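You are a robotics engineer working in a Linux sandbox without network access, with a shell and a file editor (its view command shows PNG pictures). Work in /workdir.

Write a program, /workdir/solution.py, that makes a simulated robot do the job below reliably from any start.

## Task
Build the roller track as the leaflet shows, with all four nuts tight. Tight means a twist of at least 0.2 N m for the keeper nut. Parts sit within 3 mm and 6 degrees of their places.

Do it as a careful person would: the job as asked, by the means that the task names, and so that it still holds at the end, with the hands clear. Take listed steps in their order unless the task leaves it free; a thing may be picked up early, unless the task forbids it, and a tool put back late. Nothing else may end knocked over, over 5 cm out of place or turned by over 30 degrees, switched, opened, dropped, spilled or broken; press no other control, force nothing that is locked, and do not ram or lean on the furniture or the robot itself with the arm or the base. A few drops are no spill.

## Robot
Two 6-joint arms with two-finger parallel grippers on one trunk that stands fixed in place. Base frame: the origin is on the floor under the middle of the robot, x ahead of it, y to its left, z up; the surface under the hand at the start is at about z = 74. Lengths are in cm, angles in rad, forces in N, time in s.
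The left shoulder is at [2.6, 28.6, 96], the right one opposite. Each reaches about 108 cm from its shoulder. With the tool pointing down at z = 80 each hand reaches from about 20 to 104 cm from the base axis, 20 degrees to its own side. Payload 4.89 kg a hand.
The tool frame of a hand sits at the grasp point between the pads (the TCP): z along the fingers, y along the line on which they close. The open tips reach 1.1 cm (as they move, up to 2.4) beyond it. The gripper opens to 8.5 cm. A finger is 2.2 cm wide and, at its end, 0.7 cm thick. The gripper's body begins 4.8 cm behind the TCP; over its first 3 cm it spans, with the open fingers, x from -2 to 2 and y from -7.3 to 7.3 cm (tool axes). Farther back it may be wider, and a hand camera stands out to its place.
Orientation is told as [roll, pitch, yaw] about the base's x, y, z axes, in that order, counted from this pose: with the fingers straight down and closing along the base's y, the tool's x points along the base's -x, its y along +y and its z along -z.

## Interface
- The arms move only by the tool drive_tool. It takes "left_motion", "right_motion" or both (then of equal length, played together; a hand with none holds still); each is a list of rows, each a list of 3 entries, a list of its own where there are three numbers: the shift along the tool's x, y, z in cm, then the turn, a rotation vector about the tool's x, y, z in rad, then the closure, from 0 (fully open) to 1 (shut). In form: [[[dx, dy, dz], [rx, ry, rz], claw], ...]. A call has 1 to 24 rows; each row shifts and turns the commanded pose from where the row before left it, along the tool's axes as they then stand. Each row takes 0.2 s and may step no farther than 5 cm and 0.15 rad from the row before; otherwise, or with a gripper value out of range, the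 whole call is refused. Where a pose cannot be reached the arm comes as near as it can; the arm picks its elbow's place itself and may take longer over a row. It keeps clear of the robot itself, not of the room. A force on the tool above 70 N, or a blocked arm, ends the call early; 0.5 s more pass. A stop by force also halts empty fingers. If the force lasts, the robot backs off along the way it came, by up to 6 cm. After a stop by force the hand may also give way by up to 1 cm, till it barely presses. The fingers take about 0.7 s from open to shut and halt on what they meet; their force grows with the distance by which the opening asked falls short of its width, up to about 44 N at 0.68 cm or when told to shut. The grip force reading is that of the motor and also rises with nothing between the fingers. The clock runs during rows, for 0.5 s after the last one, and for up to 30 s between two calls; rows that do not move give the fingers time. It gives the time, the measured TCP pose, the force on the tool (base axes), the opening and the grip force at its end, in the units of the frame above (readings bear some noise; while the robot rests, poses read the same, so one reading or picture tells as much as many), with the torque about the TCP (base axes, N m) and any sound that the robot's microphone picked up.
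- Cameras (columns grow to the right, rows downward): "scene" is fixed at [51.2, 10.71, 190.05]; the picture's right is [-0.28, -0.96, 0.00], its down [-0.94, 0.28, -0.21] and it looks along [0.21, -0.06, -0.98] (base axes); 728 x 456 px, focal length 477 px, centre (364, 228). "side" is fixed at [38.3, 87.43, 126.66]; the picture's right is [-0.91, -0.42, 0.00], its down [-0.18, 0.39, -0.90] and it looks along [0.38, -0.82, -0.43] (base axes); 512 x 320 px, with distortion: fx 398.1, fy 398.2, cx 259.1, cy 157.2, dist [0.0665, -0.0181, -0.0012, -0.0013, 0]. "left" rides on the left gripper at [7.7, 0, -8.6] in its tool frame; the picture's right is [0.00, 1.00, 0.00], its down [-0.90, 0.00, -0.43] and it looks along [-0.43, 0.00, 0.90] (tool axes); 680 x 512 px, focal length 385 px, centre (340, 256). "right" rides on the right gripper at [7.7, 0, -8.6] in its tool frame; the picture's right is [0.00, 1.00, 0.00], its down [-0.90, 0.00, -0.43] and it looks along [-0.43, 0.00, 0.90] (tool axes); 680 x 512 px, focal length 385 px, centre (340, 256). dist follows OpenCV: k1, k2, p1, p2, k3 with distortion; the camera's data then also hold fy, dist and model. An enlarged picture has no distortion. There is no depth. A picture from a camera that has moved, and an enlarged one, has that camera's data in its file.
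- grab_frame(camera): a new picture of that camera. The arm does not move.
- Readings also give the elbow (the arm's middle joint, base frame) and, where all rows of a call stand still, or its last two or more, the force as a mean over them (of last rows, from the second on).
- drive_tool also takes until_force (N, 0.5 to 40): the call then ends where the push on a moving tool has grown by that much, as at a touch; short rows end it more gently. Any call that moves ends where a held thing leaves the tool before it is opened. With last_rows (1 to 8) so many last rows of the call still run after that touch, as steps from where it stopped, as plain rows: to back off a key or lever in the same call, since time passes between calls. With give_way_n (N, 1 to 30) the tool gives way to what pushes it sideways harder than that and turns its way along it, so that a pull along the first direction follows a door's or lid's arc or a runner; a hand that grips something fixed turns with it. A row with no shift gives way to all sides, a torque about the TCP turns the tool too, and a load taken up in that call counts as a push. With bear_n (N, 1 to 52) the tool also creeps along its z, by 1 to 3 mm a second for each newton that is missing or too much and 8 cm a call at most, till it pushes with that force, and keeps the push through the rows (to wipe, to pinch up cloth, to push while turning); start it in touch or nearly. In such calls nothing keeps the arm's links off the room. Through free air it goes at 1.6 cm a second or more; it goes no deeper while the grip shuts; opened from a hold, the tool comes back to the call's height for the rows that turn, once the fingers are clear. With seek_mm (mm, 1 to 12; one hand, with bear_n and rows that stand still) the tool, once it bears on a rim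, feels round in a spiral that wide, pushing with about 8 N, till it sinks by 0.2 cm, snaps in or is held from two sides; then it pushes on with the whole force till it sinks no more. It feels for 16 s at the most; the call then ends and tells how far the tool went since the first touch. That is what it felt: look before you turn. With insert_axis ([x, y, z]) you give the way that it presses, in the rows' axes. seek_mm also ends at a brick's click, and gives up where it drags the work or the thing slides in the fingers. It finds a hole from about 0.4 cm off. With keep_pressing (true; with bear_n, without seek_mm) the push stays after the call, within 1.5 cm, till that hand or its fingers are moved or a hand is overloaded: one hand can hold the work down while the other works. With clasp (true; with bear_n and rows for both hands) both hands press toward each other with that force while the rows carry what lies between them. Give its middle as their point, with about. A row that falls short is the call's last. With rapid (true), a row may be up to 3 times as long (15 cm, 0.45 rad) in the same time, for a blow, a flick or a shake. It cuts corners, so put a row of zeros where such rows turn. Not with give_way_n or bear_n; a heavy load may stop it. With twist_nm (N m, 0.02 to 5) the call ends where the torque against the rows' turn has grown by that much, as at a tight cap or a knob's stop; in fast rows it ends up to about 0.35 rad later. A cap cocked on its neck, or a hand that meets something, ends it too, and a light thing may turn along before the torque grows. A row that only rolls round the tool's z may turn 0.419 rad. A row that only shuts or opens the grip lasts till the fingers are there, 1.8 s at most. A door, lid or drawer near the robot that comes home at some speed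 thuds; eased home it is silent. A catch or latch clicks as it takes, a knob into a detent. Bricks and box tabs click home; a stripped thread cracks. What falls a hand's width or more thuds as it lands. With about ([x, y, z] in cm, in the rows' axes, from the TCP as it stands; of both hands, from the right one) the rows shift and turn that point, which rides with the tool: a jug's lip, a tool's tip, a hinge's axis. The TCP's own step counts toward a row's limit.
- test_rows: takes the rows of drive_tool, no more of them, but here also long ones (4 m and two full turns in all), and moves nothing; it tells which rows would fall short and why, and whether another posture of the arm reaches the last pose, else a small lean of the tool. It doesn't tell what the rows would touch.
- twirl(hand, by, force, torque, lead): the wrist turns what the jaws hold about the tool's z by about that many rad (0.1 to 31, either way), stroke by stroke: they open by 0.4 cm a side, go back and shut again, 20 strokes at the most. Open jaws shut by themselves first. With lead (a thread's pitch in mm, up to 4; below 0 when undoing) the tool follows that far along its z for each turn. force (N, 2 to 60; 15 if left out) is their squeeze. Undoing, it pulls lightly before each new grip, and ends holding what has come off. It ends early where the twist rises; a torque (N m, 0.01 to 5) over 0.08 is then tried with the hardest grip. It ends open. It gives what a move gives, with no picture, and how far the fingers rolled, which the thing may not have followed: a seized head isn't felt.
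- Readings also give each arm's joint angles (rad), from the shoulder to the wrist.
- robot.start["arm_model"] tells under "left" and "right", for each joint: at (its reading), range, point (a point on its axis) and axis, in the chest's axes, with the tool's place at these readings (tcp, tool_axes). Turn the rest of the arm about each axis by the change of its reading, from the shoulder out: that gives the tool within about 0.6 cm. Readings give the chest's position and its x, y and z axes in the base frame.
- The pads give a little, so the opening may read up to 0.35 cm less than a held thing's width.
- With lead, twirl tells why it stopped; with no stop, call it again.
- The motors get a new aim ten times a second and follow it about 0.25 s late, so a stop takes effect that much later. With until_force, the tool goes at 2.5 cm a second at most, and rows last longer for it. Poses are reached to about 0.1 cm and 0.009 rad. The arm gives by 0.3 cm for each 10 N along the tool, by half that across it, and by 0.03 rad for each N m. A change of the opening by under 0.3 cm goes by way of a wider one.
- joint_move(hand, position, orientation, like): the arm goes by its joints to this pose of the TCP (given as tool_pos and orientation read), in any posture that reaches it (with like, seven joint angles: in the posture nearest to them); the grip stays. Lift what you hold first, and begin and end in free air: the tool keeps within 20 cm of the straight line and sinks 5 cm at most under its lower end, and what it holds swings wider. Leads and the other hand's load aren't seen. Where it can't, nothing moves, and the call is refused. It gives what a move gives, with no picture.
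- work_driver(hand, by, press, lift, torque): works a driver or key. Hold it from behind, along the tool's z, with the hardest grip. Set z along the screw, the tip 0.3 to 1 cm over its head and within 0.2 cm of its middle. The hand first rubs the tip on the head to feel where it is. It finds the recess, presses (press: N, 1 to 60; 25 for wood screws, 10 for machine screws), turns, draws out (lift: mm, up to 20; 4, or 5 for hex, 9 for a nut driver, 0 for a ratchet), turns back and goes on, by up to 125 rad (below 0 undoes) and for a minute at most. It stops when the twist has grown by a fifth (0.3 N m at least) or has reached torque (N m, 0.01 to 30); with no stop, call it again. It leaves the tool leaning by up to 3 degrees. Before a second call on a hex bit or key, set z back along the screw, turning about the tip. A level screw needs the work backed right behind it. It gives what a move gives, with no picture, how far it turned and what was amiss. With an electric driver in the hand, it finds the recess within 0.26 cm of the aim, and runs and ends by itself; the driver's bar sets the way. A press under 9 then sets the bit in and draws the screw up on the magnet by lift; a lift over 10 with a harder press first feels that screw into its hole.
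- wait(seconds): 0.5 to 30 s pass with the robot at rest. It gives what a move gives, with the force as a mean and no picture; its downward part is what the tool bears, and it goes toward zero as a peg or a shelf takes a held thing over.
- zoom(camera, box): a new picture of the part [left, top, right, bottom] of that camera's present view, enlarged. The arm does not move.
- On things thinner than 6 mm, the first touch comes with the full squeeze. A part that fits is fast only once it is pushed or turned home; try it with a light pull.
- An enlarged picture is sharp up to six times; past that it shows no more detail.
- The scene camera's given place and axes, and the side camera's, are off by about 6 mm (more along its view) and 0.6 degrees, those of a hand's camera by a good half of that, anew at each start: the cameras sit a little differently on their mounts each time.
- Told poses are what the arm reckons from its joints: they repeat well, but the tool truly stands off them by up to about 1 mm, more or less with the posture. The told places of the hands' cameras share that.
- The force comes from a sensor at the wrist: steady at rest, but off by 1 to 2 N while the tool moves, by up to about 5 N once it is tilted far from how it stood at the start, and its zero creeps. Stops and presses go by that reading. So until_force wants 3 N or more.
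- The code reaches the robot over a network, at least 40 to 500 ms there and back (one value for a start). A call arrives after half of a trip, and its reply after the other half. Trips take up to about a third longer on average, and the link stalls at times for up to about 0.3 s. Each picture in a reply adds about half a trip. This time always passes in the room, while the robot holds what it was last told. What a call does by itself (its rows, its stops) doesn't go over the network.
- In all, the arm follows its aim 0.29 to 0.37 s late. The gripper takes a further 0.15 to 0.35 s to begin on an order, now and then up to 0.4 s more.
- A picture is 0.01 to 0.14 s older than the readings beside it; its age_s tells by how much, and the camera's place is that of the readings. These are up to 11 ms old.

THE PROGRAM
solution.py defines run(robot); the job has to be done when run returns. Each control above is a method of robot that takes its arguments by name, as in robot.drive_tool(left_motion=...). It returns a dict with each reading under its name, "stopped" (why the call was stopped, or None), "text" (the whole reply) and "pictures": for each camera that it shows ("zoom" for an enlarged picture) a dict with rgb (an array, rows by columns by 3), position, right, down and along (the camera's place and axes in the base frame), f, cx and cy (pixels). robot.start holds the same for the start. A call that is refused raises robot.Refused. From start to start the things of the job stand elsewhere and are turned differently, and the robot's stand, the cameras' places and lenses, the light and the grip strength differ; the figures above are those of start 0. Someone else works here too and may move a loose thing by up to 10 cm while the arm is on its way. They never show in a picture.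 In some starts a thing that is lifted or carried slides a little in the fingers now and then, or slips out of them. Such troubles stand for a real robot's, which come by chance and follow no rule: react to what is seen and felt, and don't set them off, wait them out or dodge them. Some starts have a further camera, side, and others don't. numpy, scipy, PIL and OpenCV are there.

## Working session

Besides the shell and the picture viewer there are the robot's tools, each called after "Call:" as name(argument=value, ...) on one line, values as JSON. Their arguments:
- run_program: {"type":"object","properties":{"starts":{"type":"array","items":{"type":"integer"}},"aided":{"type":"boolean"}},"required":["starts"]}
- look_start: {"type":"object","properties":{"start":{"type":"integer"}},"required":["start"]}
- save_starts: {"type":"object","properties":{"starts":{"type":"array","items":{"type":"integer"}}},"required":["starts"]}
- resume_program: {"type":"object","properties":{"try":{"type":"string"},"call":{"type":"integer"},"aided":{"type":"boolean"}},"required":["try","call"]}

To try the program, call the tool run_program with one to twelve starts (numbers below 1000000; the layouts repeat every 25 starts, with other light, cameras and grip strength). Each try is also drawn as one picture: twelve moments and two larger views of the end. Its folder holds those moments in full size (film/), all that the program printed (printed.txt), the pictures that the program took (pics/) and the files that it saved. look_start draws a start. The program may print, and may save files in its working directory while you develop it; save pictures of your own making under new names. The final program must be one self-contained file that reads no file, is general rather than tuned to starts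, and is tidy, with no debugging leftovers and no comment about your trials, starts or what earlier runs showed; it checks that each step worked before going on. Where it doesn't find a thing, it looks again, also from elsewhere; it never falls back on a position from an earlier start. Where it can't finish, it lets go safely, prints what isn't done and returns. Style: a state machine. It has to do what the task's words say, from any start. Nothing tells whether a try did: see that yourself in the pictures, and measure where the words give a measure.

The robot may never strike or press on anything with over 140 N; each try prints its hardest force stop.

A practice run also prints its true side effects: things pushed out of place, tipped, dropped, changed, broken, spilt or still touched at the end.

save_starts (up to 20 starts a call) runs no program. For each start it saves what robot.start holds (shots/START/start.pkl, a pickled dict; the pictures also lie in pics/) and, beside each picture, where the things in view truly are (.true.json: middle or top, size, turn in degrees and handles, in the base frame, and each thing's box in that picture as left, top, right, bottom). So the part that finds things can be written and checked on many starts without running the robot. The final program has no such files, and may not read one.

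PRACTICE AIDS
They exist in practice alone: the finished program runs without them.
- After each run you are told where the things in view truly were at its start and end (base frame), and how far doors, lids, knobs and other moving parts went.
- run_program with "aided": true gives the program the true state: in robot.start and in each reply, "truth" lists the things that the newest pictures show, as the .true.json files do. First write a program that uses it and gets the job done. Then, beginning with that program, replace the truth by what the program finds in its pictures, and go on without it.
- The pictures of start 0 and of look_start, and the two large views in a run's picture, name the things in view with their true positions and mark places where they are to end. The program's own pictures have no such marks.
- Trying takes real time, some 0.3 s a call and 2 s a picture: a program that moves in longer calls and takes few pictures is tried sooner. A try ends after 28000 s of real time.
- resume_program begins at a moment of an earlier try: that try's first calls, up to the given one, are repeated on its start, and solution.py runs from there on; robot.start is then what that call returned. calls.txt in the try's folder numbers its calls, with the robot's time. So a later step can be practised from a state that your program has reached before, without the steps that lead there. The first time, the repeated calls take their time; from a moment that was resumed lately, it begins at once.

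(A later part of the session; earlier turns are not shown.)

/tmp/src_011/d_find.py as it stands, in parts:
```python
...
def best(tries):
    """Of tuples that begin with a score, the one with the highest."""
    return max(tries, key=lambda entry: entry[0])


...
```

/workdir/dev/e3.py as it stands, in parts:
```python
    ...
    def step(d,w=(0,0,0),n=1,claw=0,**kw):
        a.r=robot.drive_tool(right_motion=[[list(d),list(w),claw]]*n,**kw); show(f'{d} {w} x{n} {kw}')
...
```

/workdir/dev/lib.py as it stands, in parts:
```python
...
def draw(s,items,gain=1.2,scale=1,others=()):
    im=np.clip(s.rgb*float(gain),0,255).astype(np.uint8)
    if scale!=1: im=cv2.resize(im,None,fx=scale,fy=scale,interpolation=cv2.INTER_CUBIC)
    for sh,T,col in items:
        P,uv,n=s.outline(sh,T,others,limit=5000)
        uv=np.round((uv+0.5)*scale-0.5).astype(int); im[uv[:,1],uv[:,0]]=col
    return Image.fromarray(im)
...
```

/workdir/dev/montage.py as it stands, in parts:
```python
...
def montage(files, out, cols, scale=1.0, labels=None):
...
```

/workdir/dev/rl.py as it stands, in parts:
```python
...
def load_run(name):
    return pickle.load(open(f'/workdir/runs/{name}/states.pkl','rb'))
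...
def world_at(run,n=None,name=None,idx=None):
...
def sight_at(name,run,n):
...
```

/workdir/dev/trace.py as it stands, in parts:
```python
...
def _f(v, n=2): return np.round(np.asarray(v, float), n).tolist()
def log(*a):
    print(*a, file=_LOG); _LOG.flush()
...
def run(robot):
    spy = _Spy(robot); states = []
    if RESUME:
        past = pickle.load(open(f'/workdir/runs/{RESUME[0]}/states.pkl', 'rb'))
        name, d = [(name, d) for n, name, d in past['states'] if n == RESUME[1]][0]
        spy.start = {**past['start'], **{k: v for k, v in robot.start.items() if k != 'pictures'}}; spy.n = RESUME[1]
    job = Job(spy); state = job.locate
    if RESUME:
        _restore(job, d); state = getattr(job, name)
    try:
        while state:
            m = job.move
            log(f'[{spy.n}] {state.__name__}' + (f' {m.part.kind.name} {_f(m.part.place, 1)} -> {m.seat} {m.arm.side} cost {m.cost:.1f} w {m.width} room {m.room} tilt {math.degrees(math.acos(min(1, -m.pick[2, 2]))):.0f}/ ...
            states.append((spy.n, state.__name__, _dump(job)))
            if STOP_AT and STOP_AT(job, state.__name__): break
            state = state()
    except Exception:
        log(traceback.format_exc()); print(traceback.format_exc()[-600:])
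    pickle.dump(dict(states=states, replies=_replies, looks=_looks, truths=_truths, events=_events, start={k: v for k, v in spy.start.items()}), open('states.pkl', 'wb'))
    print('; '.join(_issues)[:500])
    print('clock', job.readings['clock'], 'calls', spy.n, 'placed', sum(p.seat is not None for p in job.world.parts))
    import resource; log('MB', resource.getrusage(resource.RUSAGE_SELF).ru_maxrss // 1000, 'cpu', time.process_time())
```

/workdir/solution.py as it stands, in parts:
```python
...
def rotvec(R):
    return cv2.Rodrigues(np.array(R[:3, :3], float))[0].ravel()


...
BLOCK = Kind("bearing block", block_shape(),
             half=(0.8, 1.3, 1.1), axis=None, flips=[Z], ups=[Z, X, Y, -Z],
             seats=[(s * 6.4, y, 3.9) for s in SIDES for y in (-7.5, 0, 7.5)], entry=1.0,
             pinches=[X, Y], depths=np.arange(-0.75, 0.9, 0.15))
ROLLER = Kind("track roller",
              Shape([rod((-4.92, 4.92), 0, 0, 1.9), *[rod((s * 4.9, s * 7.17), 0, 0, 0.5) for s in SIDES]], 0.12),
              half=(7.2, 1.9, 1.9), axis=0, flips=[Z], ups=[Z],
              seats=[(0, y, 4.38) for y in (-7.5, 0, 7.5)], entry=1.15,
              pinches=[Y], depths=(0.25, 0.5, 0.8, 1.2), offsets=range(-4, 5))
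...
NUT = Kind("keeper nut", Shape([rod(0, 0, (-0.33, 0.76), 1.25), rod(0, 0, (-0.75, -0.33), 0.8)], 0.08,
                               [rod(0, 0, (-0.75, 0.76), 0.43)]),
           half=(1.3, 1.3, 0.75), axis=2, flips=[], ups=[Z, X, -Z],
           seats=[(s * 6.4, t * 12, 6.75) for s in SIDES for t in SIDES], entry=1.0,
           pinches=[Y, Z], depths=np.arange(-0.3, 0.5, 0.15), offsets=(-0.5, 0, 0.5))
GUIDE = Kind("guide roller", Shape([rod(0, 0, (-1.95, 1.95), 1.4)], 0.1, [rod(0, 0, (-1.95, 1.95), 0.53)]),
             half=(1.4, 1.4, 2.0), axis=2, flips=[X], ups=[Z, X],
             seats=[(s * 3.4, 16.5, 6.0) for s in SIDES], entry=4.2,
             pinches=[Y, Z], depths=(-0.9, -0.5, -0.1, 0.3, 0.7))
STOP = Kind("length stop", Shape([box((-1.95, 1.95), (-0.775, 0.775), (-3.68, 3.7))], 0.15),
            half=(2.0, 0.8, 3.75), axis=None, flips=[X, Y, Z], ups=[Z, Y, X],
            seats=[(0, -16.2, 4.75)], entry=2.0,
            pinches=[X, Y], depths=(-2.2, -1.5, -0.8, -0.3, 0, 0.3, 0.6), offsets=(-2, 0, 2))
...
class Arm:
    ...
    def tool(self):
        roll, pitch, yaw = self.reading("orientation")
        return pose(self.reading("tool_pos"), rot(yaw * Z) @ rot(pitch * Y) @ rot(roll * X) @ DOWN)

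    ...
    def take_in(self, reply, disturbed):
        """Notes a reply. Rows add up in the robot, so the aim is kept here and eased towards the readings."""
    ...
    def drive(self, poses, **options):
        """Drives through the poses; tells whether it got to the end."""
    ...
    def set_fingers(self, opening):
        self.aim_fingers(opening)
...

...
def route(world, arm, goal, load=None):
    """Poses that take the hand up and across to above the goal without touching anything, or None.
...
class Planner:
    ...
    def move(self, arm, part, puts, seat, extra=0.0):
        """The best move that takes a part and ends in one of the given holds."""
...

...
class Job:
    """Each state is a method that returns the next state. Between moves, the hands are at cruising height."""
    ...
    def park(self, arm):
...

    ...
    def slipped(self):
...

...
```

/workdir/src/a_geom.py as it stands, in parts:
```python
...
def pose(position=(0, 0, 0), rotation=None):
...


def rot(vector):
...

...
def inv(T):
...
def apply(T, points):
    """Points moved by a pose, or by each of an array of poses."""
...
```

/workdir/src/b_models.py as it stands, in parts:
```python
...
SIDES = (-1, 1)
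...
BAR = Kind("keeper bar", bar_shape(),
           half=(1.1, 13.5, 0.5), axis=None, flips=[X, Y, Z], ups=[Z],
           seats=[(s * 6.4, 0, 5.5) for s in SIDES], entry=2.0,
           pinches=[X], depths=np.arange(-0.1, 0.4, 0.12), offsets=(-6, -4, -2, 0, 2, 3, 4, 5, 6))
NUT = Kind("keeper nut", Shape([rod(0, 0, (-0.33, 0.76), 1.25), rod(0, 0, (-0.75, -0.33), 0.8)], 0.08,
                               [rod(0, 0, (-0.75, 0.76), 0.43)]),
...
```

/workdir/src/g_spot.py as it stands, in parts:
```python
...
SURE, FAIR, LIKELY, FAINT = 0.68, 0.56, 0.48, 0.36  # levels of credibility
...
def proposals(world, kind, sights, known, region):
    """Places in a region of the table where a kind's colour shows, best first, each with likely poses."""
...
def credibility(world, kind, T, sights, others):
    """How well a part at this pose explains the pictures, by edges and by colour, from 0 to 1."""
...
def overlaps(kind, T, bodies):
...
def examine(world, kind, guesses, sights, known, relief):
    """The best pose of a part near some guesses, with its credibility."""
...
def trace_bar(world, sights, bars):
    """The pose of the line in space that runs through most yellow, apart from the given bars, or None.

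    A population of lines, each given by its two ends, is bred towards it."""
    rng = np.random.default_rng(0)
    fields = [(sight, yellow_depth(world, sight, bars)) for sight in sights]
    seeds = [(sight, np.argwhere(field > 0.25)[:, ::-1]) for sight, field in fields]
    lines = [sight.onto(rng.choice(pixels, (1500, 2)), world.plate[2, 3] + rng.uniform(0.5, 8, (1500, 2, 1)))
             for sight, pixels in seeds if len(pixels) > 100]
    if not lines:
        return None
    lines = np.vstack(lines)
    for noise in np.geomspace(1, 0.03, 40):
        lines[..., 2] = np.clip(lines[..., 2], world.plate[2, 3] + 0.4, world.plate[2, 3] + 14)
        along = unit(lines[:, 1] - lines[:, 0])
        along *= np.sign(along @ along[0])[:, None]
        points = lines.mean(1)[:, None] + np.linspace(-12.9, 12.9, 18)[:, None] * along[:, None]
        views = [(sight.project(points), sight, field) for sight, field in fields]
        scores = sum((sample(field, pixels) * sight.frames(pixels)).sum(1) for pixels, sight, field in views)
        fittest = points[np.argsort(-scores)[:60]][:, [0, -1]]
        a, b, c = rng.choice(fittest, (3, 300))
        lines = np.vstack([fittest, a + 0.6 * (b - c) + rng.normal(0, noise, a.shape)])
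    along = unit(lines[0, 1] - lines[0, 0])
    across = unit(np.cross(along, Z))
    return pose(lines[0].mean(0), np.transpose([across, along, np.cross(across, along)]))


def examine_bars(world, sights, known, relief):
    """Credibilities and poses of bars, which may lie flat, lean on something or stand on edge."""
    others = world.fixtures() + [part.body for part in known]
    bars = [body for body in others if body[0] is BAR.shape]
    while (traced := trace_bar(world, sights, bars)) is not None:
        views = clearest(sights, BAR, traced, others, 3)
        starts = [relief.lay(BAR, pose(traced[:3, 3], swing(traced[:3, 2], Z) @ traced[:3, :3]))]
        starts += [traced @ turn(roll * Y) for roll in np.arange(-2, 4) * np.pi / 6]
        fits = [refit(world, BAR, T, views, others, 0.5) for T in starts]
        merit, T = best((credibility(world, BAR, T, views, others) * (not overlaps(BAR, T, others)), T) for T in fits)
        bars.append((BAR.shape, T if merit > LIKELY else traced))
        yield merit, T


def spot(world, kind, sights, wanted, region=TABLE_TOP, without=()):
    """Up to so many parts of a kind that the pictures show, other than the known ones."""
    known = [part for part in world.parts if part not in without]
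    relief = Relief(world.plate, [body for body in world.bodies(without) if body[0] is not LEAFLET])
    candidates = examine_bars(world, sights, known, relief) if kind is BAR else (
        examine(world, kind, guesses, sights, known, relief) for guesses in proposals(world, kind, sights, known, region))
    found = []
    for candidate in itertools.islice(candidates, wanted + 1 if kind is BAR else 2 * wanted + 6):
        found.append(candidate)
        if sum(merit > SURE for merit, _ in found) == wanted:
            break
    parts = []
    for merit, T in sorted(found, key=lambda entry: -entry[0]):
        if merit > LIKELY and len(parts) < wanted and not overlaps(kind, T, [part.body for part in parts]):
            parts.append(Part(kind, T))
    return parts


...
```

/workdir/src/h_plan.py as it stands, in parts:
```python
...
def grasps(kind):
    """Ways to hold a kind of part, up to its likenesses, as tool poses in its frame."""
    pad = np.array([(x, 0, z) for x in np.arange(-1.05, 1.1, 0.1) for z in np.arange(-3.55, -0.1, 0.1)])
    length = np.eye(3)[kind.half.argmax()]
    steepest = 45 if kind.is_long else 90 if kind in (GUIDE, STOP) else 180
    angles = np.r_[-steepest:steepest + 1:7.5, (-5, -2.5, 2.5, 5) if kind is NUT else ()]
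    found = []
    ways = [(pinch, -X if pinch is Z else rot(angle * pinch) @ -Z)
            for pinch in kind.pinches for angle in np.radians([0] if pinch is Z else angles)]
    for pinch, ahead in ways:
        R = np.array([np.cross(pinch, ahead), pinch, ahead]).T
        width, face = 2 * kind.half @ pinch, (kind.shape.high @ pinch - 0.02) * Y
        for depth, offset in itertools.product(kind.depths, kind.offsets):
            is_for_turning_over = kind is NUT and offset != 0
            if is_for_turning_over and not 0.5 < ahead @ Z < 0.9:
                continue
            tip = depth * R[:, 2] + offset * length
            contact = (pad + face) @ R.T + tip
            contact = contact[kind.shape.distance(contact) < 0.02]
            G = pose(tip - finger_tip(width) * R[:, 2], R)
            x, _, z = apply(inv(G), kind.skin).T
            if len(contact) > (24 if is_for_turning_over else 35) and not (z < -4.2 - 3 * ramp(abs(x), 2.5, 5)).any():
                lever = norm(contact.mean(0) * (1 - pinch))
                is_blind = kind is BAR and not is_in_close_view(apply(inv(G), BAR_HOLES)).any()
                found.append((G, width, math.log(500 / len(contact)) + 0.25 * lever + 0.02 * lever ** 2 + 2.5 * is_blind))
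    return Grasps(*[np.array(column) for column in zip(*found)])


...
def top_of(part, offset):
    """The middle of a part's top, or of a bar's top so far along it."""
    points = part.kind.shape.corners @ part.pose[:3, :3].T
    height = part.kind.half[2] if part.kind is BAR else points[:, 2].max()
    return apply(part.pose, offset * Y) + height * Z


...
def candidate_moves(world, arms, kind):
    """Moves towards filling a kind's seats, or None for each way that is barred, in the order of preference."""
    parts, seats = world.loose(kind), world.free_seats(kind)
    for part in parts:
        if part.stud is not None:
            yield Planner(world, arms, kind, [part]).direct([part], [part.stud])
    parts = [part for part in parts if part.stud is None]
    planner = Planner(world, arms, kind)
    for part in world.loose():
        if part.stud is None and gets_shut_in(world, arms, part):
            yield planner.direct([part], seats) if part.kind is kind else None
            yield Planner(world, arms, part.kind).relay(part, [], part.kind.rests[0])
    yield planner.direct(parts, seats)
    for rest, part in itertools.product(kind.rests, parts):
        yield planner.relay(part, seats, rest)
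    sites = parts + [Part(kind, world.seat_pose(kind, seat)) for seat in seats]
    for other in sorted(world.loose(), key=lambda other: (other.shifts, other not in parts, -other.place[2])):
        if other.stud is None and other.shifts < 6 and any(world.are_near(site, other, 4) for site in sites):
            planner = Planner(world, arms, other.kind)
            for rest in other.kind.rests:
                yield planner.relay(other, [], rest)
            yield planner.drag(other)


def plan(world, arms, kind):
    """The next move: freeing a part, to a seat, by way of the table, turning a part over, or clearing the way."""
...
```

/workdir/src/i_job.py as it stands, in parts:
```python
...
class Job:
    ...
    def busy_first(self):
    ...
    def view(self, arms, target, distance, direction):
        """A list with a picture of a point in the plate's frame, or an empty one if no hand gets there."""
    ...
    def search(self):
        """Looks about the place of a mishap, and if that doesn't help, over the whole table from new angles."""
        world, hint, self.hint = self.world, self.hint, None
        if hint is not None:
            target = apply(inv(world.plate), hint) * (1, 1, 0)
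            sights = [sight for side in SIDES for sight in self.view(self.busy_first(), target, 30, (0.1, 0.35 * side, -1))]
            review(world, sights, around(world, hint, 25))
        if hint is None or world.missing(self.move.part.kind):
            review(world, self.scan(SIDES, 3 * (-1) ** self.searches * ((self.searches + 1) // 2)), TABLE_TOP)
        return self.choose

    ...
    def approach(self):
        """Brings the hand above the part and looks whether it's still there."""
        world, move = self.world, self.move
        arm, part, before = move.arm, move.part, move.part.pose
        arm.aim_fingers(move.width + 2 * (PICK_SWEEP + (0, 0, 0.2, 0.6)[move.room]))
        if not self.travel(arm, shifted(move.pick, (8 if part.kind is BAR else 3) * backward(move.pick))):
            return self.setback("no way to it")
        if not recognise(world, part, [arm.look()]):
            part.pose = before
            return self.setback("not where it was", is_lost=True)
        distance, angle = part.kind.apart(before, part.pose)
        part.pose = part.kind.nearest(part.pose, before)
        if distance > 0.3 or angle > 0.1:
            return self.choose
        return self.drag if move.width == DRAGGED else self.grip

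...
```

View /workdir/dev/m1.png

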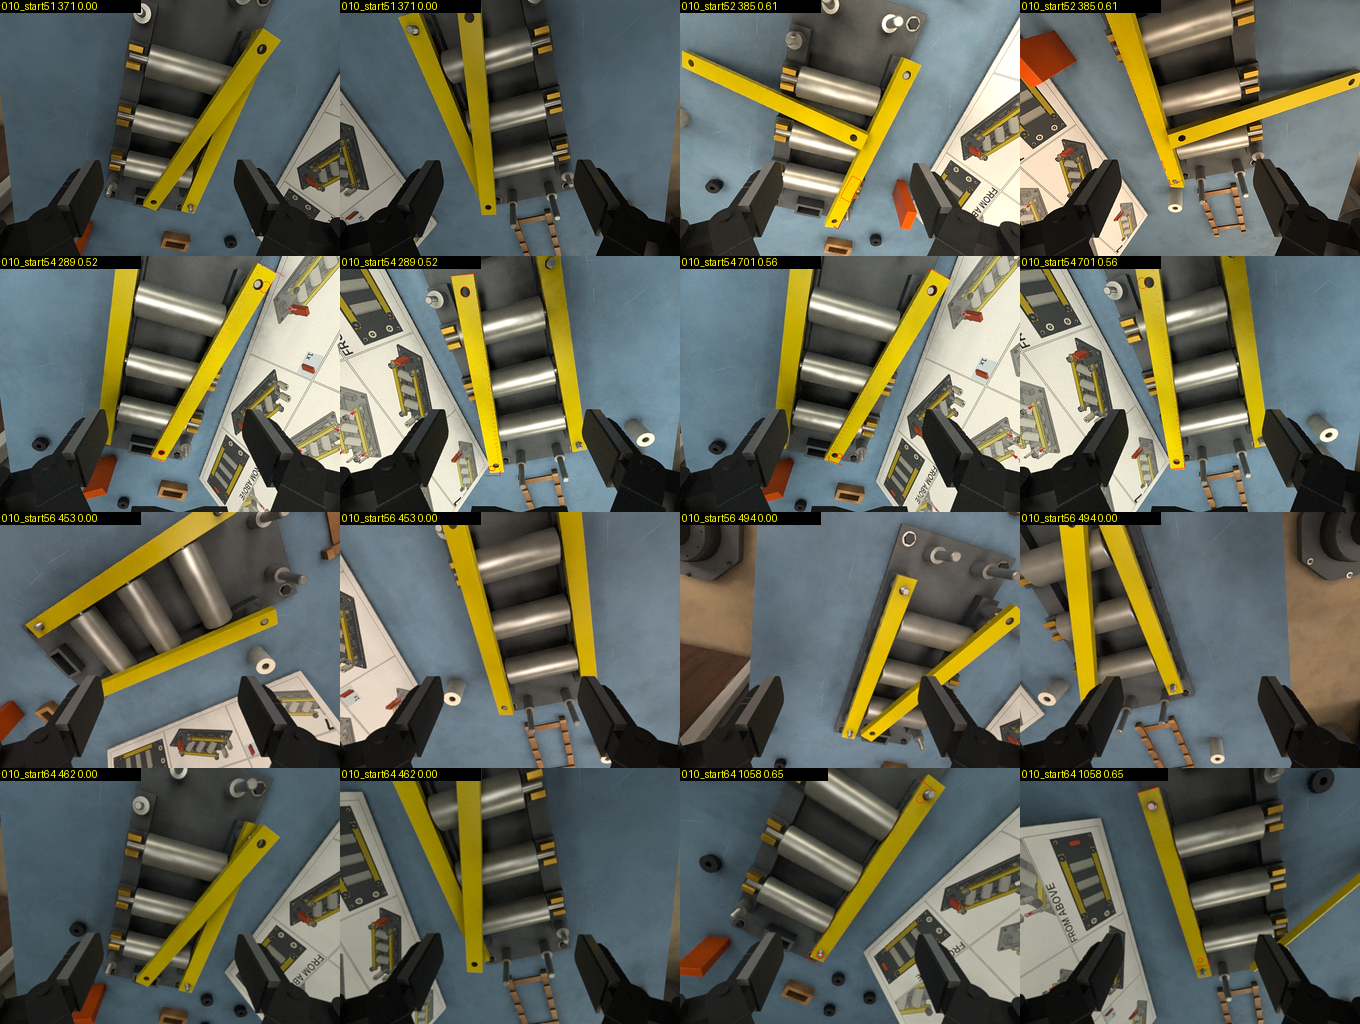

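```bash
cd /workdir && python - <<'E'
def sub(f,a,b):
    s=open(f).read(); assert s.count(a)==1,(f,a,s.count(a)); open(f,'w').write(s.replace(a,b))
g='src/g_spot.py'
sub(g,'''    if not lines:
        return None''','''    if len(lines) < 2:
        return None''')
sub(g,'''        merit, T = best((credibility(world, BAR, T, views, others) * (not overlaps(BAR, T, others)), T) for T in fits)
''','''        merit, T = best((credibility(world, BAR, T, views, others) * (not overlaps(BAR, T, others)) - 0.08 * (k > 0), T)
                        for k, T in enumerate(fits))
''')
sub(g,'''    candidates = examine_bars(world, sights, known, relief) if kind is BAR else (
        examine(world, kind, guesses, sights, known, relief) for guesses in proposals(world, kind, sights, known, region))
    found = []
    for candidate in itertools.islice(candidates, wanted + 1 if kind is BAR else 2 * wanted + 6):
        found.append(candidate)
        if sum(merit > SURE for merit, _ in found) == wanted:
            break
''','''    found = []
    for guesses in itertools.islice(proposals(world, kind, sights, known, region), 2 * wanted + 6):
        if sum(merit > SURE for merit, _ in found) < wanted:
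            found.append(examine(world, kind, guesses, sights, known, relief))
    if kind is BAR:
        found += itertools.islice(examine_bars(world, sights, known, relief), wanted + 1)
''')
b='src/b_models.py'
sub(b,'''           pinches=[X], depths=np.arange(-0.1, 0.4, 0.12), offsets=(-6, -4, -2, 0, 2, 3, 4, 5, 6))
''','''           pinches=[X, Z], depths=np.arange(-0.1, 0.4, 0.12), offsets=(-6, -4, -2, 0, 2, 3, 4, 5, 6))
TOPPLING_BAR = pose(1.25 * Z, rot(1.0 * Y))  # a bar that stood on edge falls flat when it is let go like this
''')
h='src/h_plan.py'
sub(h,'''    ways = [(pinch, -X if pinch is Z else rot(angle * pinch) @ -Z)
            for pinch in kind.pinches for angle in np.radians([0] if pinch is Z else angles)]''',
'''    ways = [(pinch, rot(angle * pinch) @ -(X if pinch is Z else Z))
            for pinch in kind.pinches for angle in np.radians([0] if kind.axis == pinch.argmax() else angles)]''')
sub(h,'''            for rest in other.kind.rests:
                yield''','''            for rest in other.kind.rests + [TOPPLING_BAR] * (other.kind is BAR):
                yield''')
sub(h,'''    """The middle of a part's top, or of a bar's top so far along it."""
    points = part.kind.shape.corners @ part.pose[:3, :3].T
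    height = part.kind.half[2] if part.kind is BAR else points[:, 2].max()
    return apply(part.pose, offset * Y) + height * Z
''','''    """The middle of a part's top, or of a bar's top so far along it."""
    section = part.kind.shape.corners * (1, part.kind is not BAR, 1)
    return apply(part.pose, offset * Y) + (section @ part.pose[2, :3]).max() * Z
''')
j='src/i_job.py'
sub(j,'''            target = apply(inv(world.plate), hint) * (1, 1, 0)
            sights = [sight for side in SIDES for sight in self.view(self.busy_first(), target, 30, (0.1, 0.35 * side, -1))]
''','''            target = apply(inv(world.plate), hint) * (1, 1, 0) + 3 * Z
            sights = [sight for direction in ((0, 0.35, -1), (0.5, 0, -1), (0, -0.35, -1))
                      for sight in self.view(self.busy_first(), target, 29, direction)]
''')
sub(j,'''        if distance > 0.3 or angle > 0.1:
            return self.choose
''','''        if distance > 1.5:
            self.hint = part.place
            return self.search
        if distance > 0.3 or angle > 0.1:
            return self.choose
''')
E
cd dev; cat > w9.py <<'E'
from dry import *
run=load_run('014_start75'); w,arms,d=world_at(run,name='finish')
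for a in arms: a.aim=a.home; a.readings[a.side+'_opening']=4
ss=[sight_at('014_start75',run,n) for n in (262,264)]
w.parts+=spot(w,BAR,ss,1); print(inv(w.plate)@w.parts[-1].pose, len(grasps(BAR).costs))
t0=time.time(); m=plan(w,arms,BAR); print(time.time()-t0,m.cost,m.width,m.part.kind.name,m.room,m.pick[2,:3],m.goal[2,:3],inv(w.plate)@m.goal@inv(m.pick)@m.part.pose)
montage([draw(s,[(BAR.shape,w.parts[-1].pose,(255,0,0))]) for s in ss],'m1.png',2,0.9)
E
OPENBLAS_NUM_THREADS=1 timeout 300 python w9.py
```

```text
[[  0.27   -0.871  -0.411  -4.834]
 [  0.001  -0.427   0.904 -13.758]
 [ -0.963  -0.244  -0.115   4.221]
 [  0.      0.      0.      1.   ]] 953
2.587785243988037 5.521346355109936 1.0 keeper bar 3 [-0.117 -0.115 -0.987] [ 0.11  -0.54  -0.834] [[  0.54   -0.     -0.841 -15.   ]
 [ -0.     -1.     -0.    -12.   ]
 [ -0.841   0.     -0.54    1.25 ]
 [  0.      0.      0.      1.   ]]
```

```bash
cd /workdir && cat > dev/x2.py <<'E'

_carry=Job.carry
_drops=collections.Counter(); _rng=[]
_P={BLOCK:(0.3,3),ROLLER:(0.45,3),BAR:(0.7,6),NUT:(0.45,3),GUIDE:(0.5,2),STOP:(0.6,2)}
def carry(self):
    if not _rng: _rng.append(np.random.default_rng(int(abs(self.readings['right_tool_pos'][0]+self.world.plate[0,3])*1e4)))
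    rng=_rng[0]; move=self.move; kind=move.part.kind; arm=move.arm
    if rng.random()<_P[kind][0] and _drops[kind]<_P[kind][1]:
        poses=route(self.world,arm,self.target@self.hold,apply(inv(self.hold),kind.skin[:150]))
        if poses and len(poses)>6:
            for o in self.arms:
                if o is not arm: self.park(o)
            k=int(rng.integers(3,len(poses)+1)); _drops[kind]+=1
            if k>18: arm.drive(poses[:k-10]); poses=poses[k-10:]; k=10
            poses=(poses+[poses[-1]]*4)[:k+3]; rows=[]
            for i,T in enumerate(poses):
                step,arm.aim=inv(arm.aim)@T,T
                rows.append([step[:3,3].tolist(),rotvec(step).tolist(),1.0 if i<k-1 else 1-(move.width+1.5)/8.5])
            arm.take_in(self.robot.drive_tool(**{arm.side+'_motion':rows}),False)
            arm.set_fingers(0); log('    DROP',kind.name,_f(apply(inv(self.world.plate),arm.tool[:3,3]),0))
            return self.slipped()
    return _carry(self)
Job.carry=carry
E
sed -i "s/print('; '.join(_issues)\[:500\])/print('; '.join(i for i in _issues if 'slipped' not in i)[:330], '| slips', sum('slipped' in i for i in _issues))/" dev/trace.py
cat src/*.py dev/trace.py dev/x2.py > solution.py; cd dev; OPENBLAS_NUM_THREADS=1 timeout 500 python dry.py 0 4 7 12 16 | cut -c1-250
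```

```text
0 bar>Noner c8.3 t23/23 r1 | 4s
4 bar>Noner c2.7 t0/0 r3 | nut>2r c3.7 t5/5 r3 | nut>Noner c5.7 t15/15 r3 | 2s
7 nut>Noner c6.4 t15/15 r3 | 6s
12 rol>Nonel c2.7 t0/0 r2 | nut>Noner c6.3 t15/15 r2 | nut>Noner c5.8 t15/15 r3 | 7s
16 nut>Noner c4.7 t0/0 r3 | 3s
[0, 0, 0, 0, 0, 0, 0, 0, 0, 0, 0, 0, 0, 0, 0, 0, 0, 0, 0, 0, 0, 0, 0, 0, 0, 0, 0, 0, 0, 0, 0, 0, 0, 0, 0, 0, 0, 0, 0, 0]
MB 146
```

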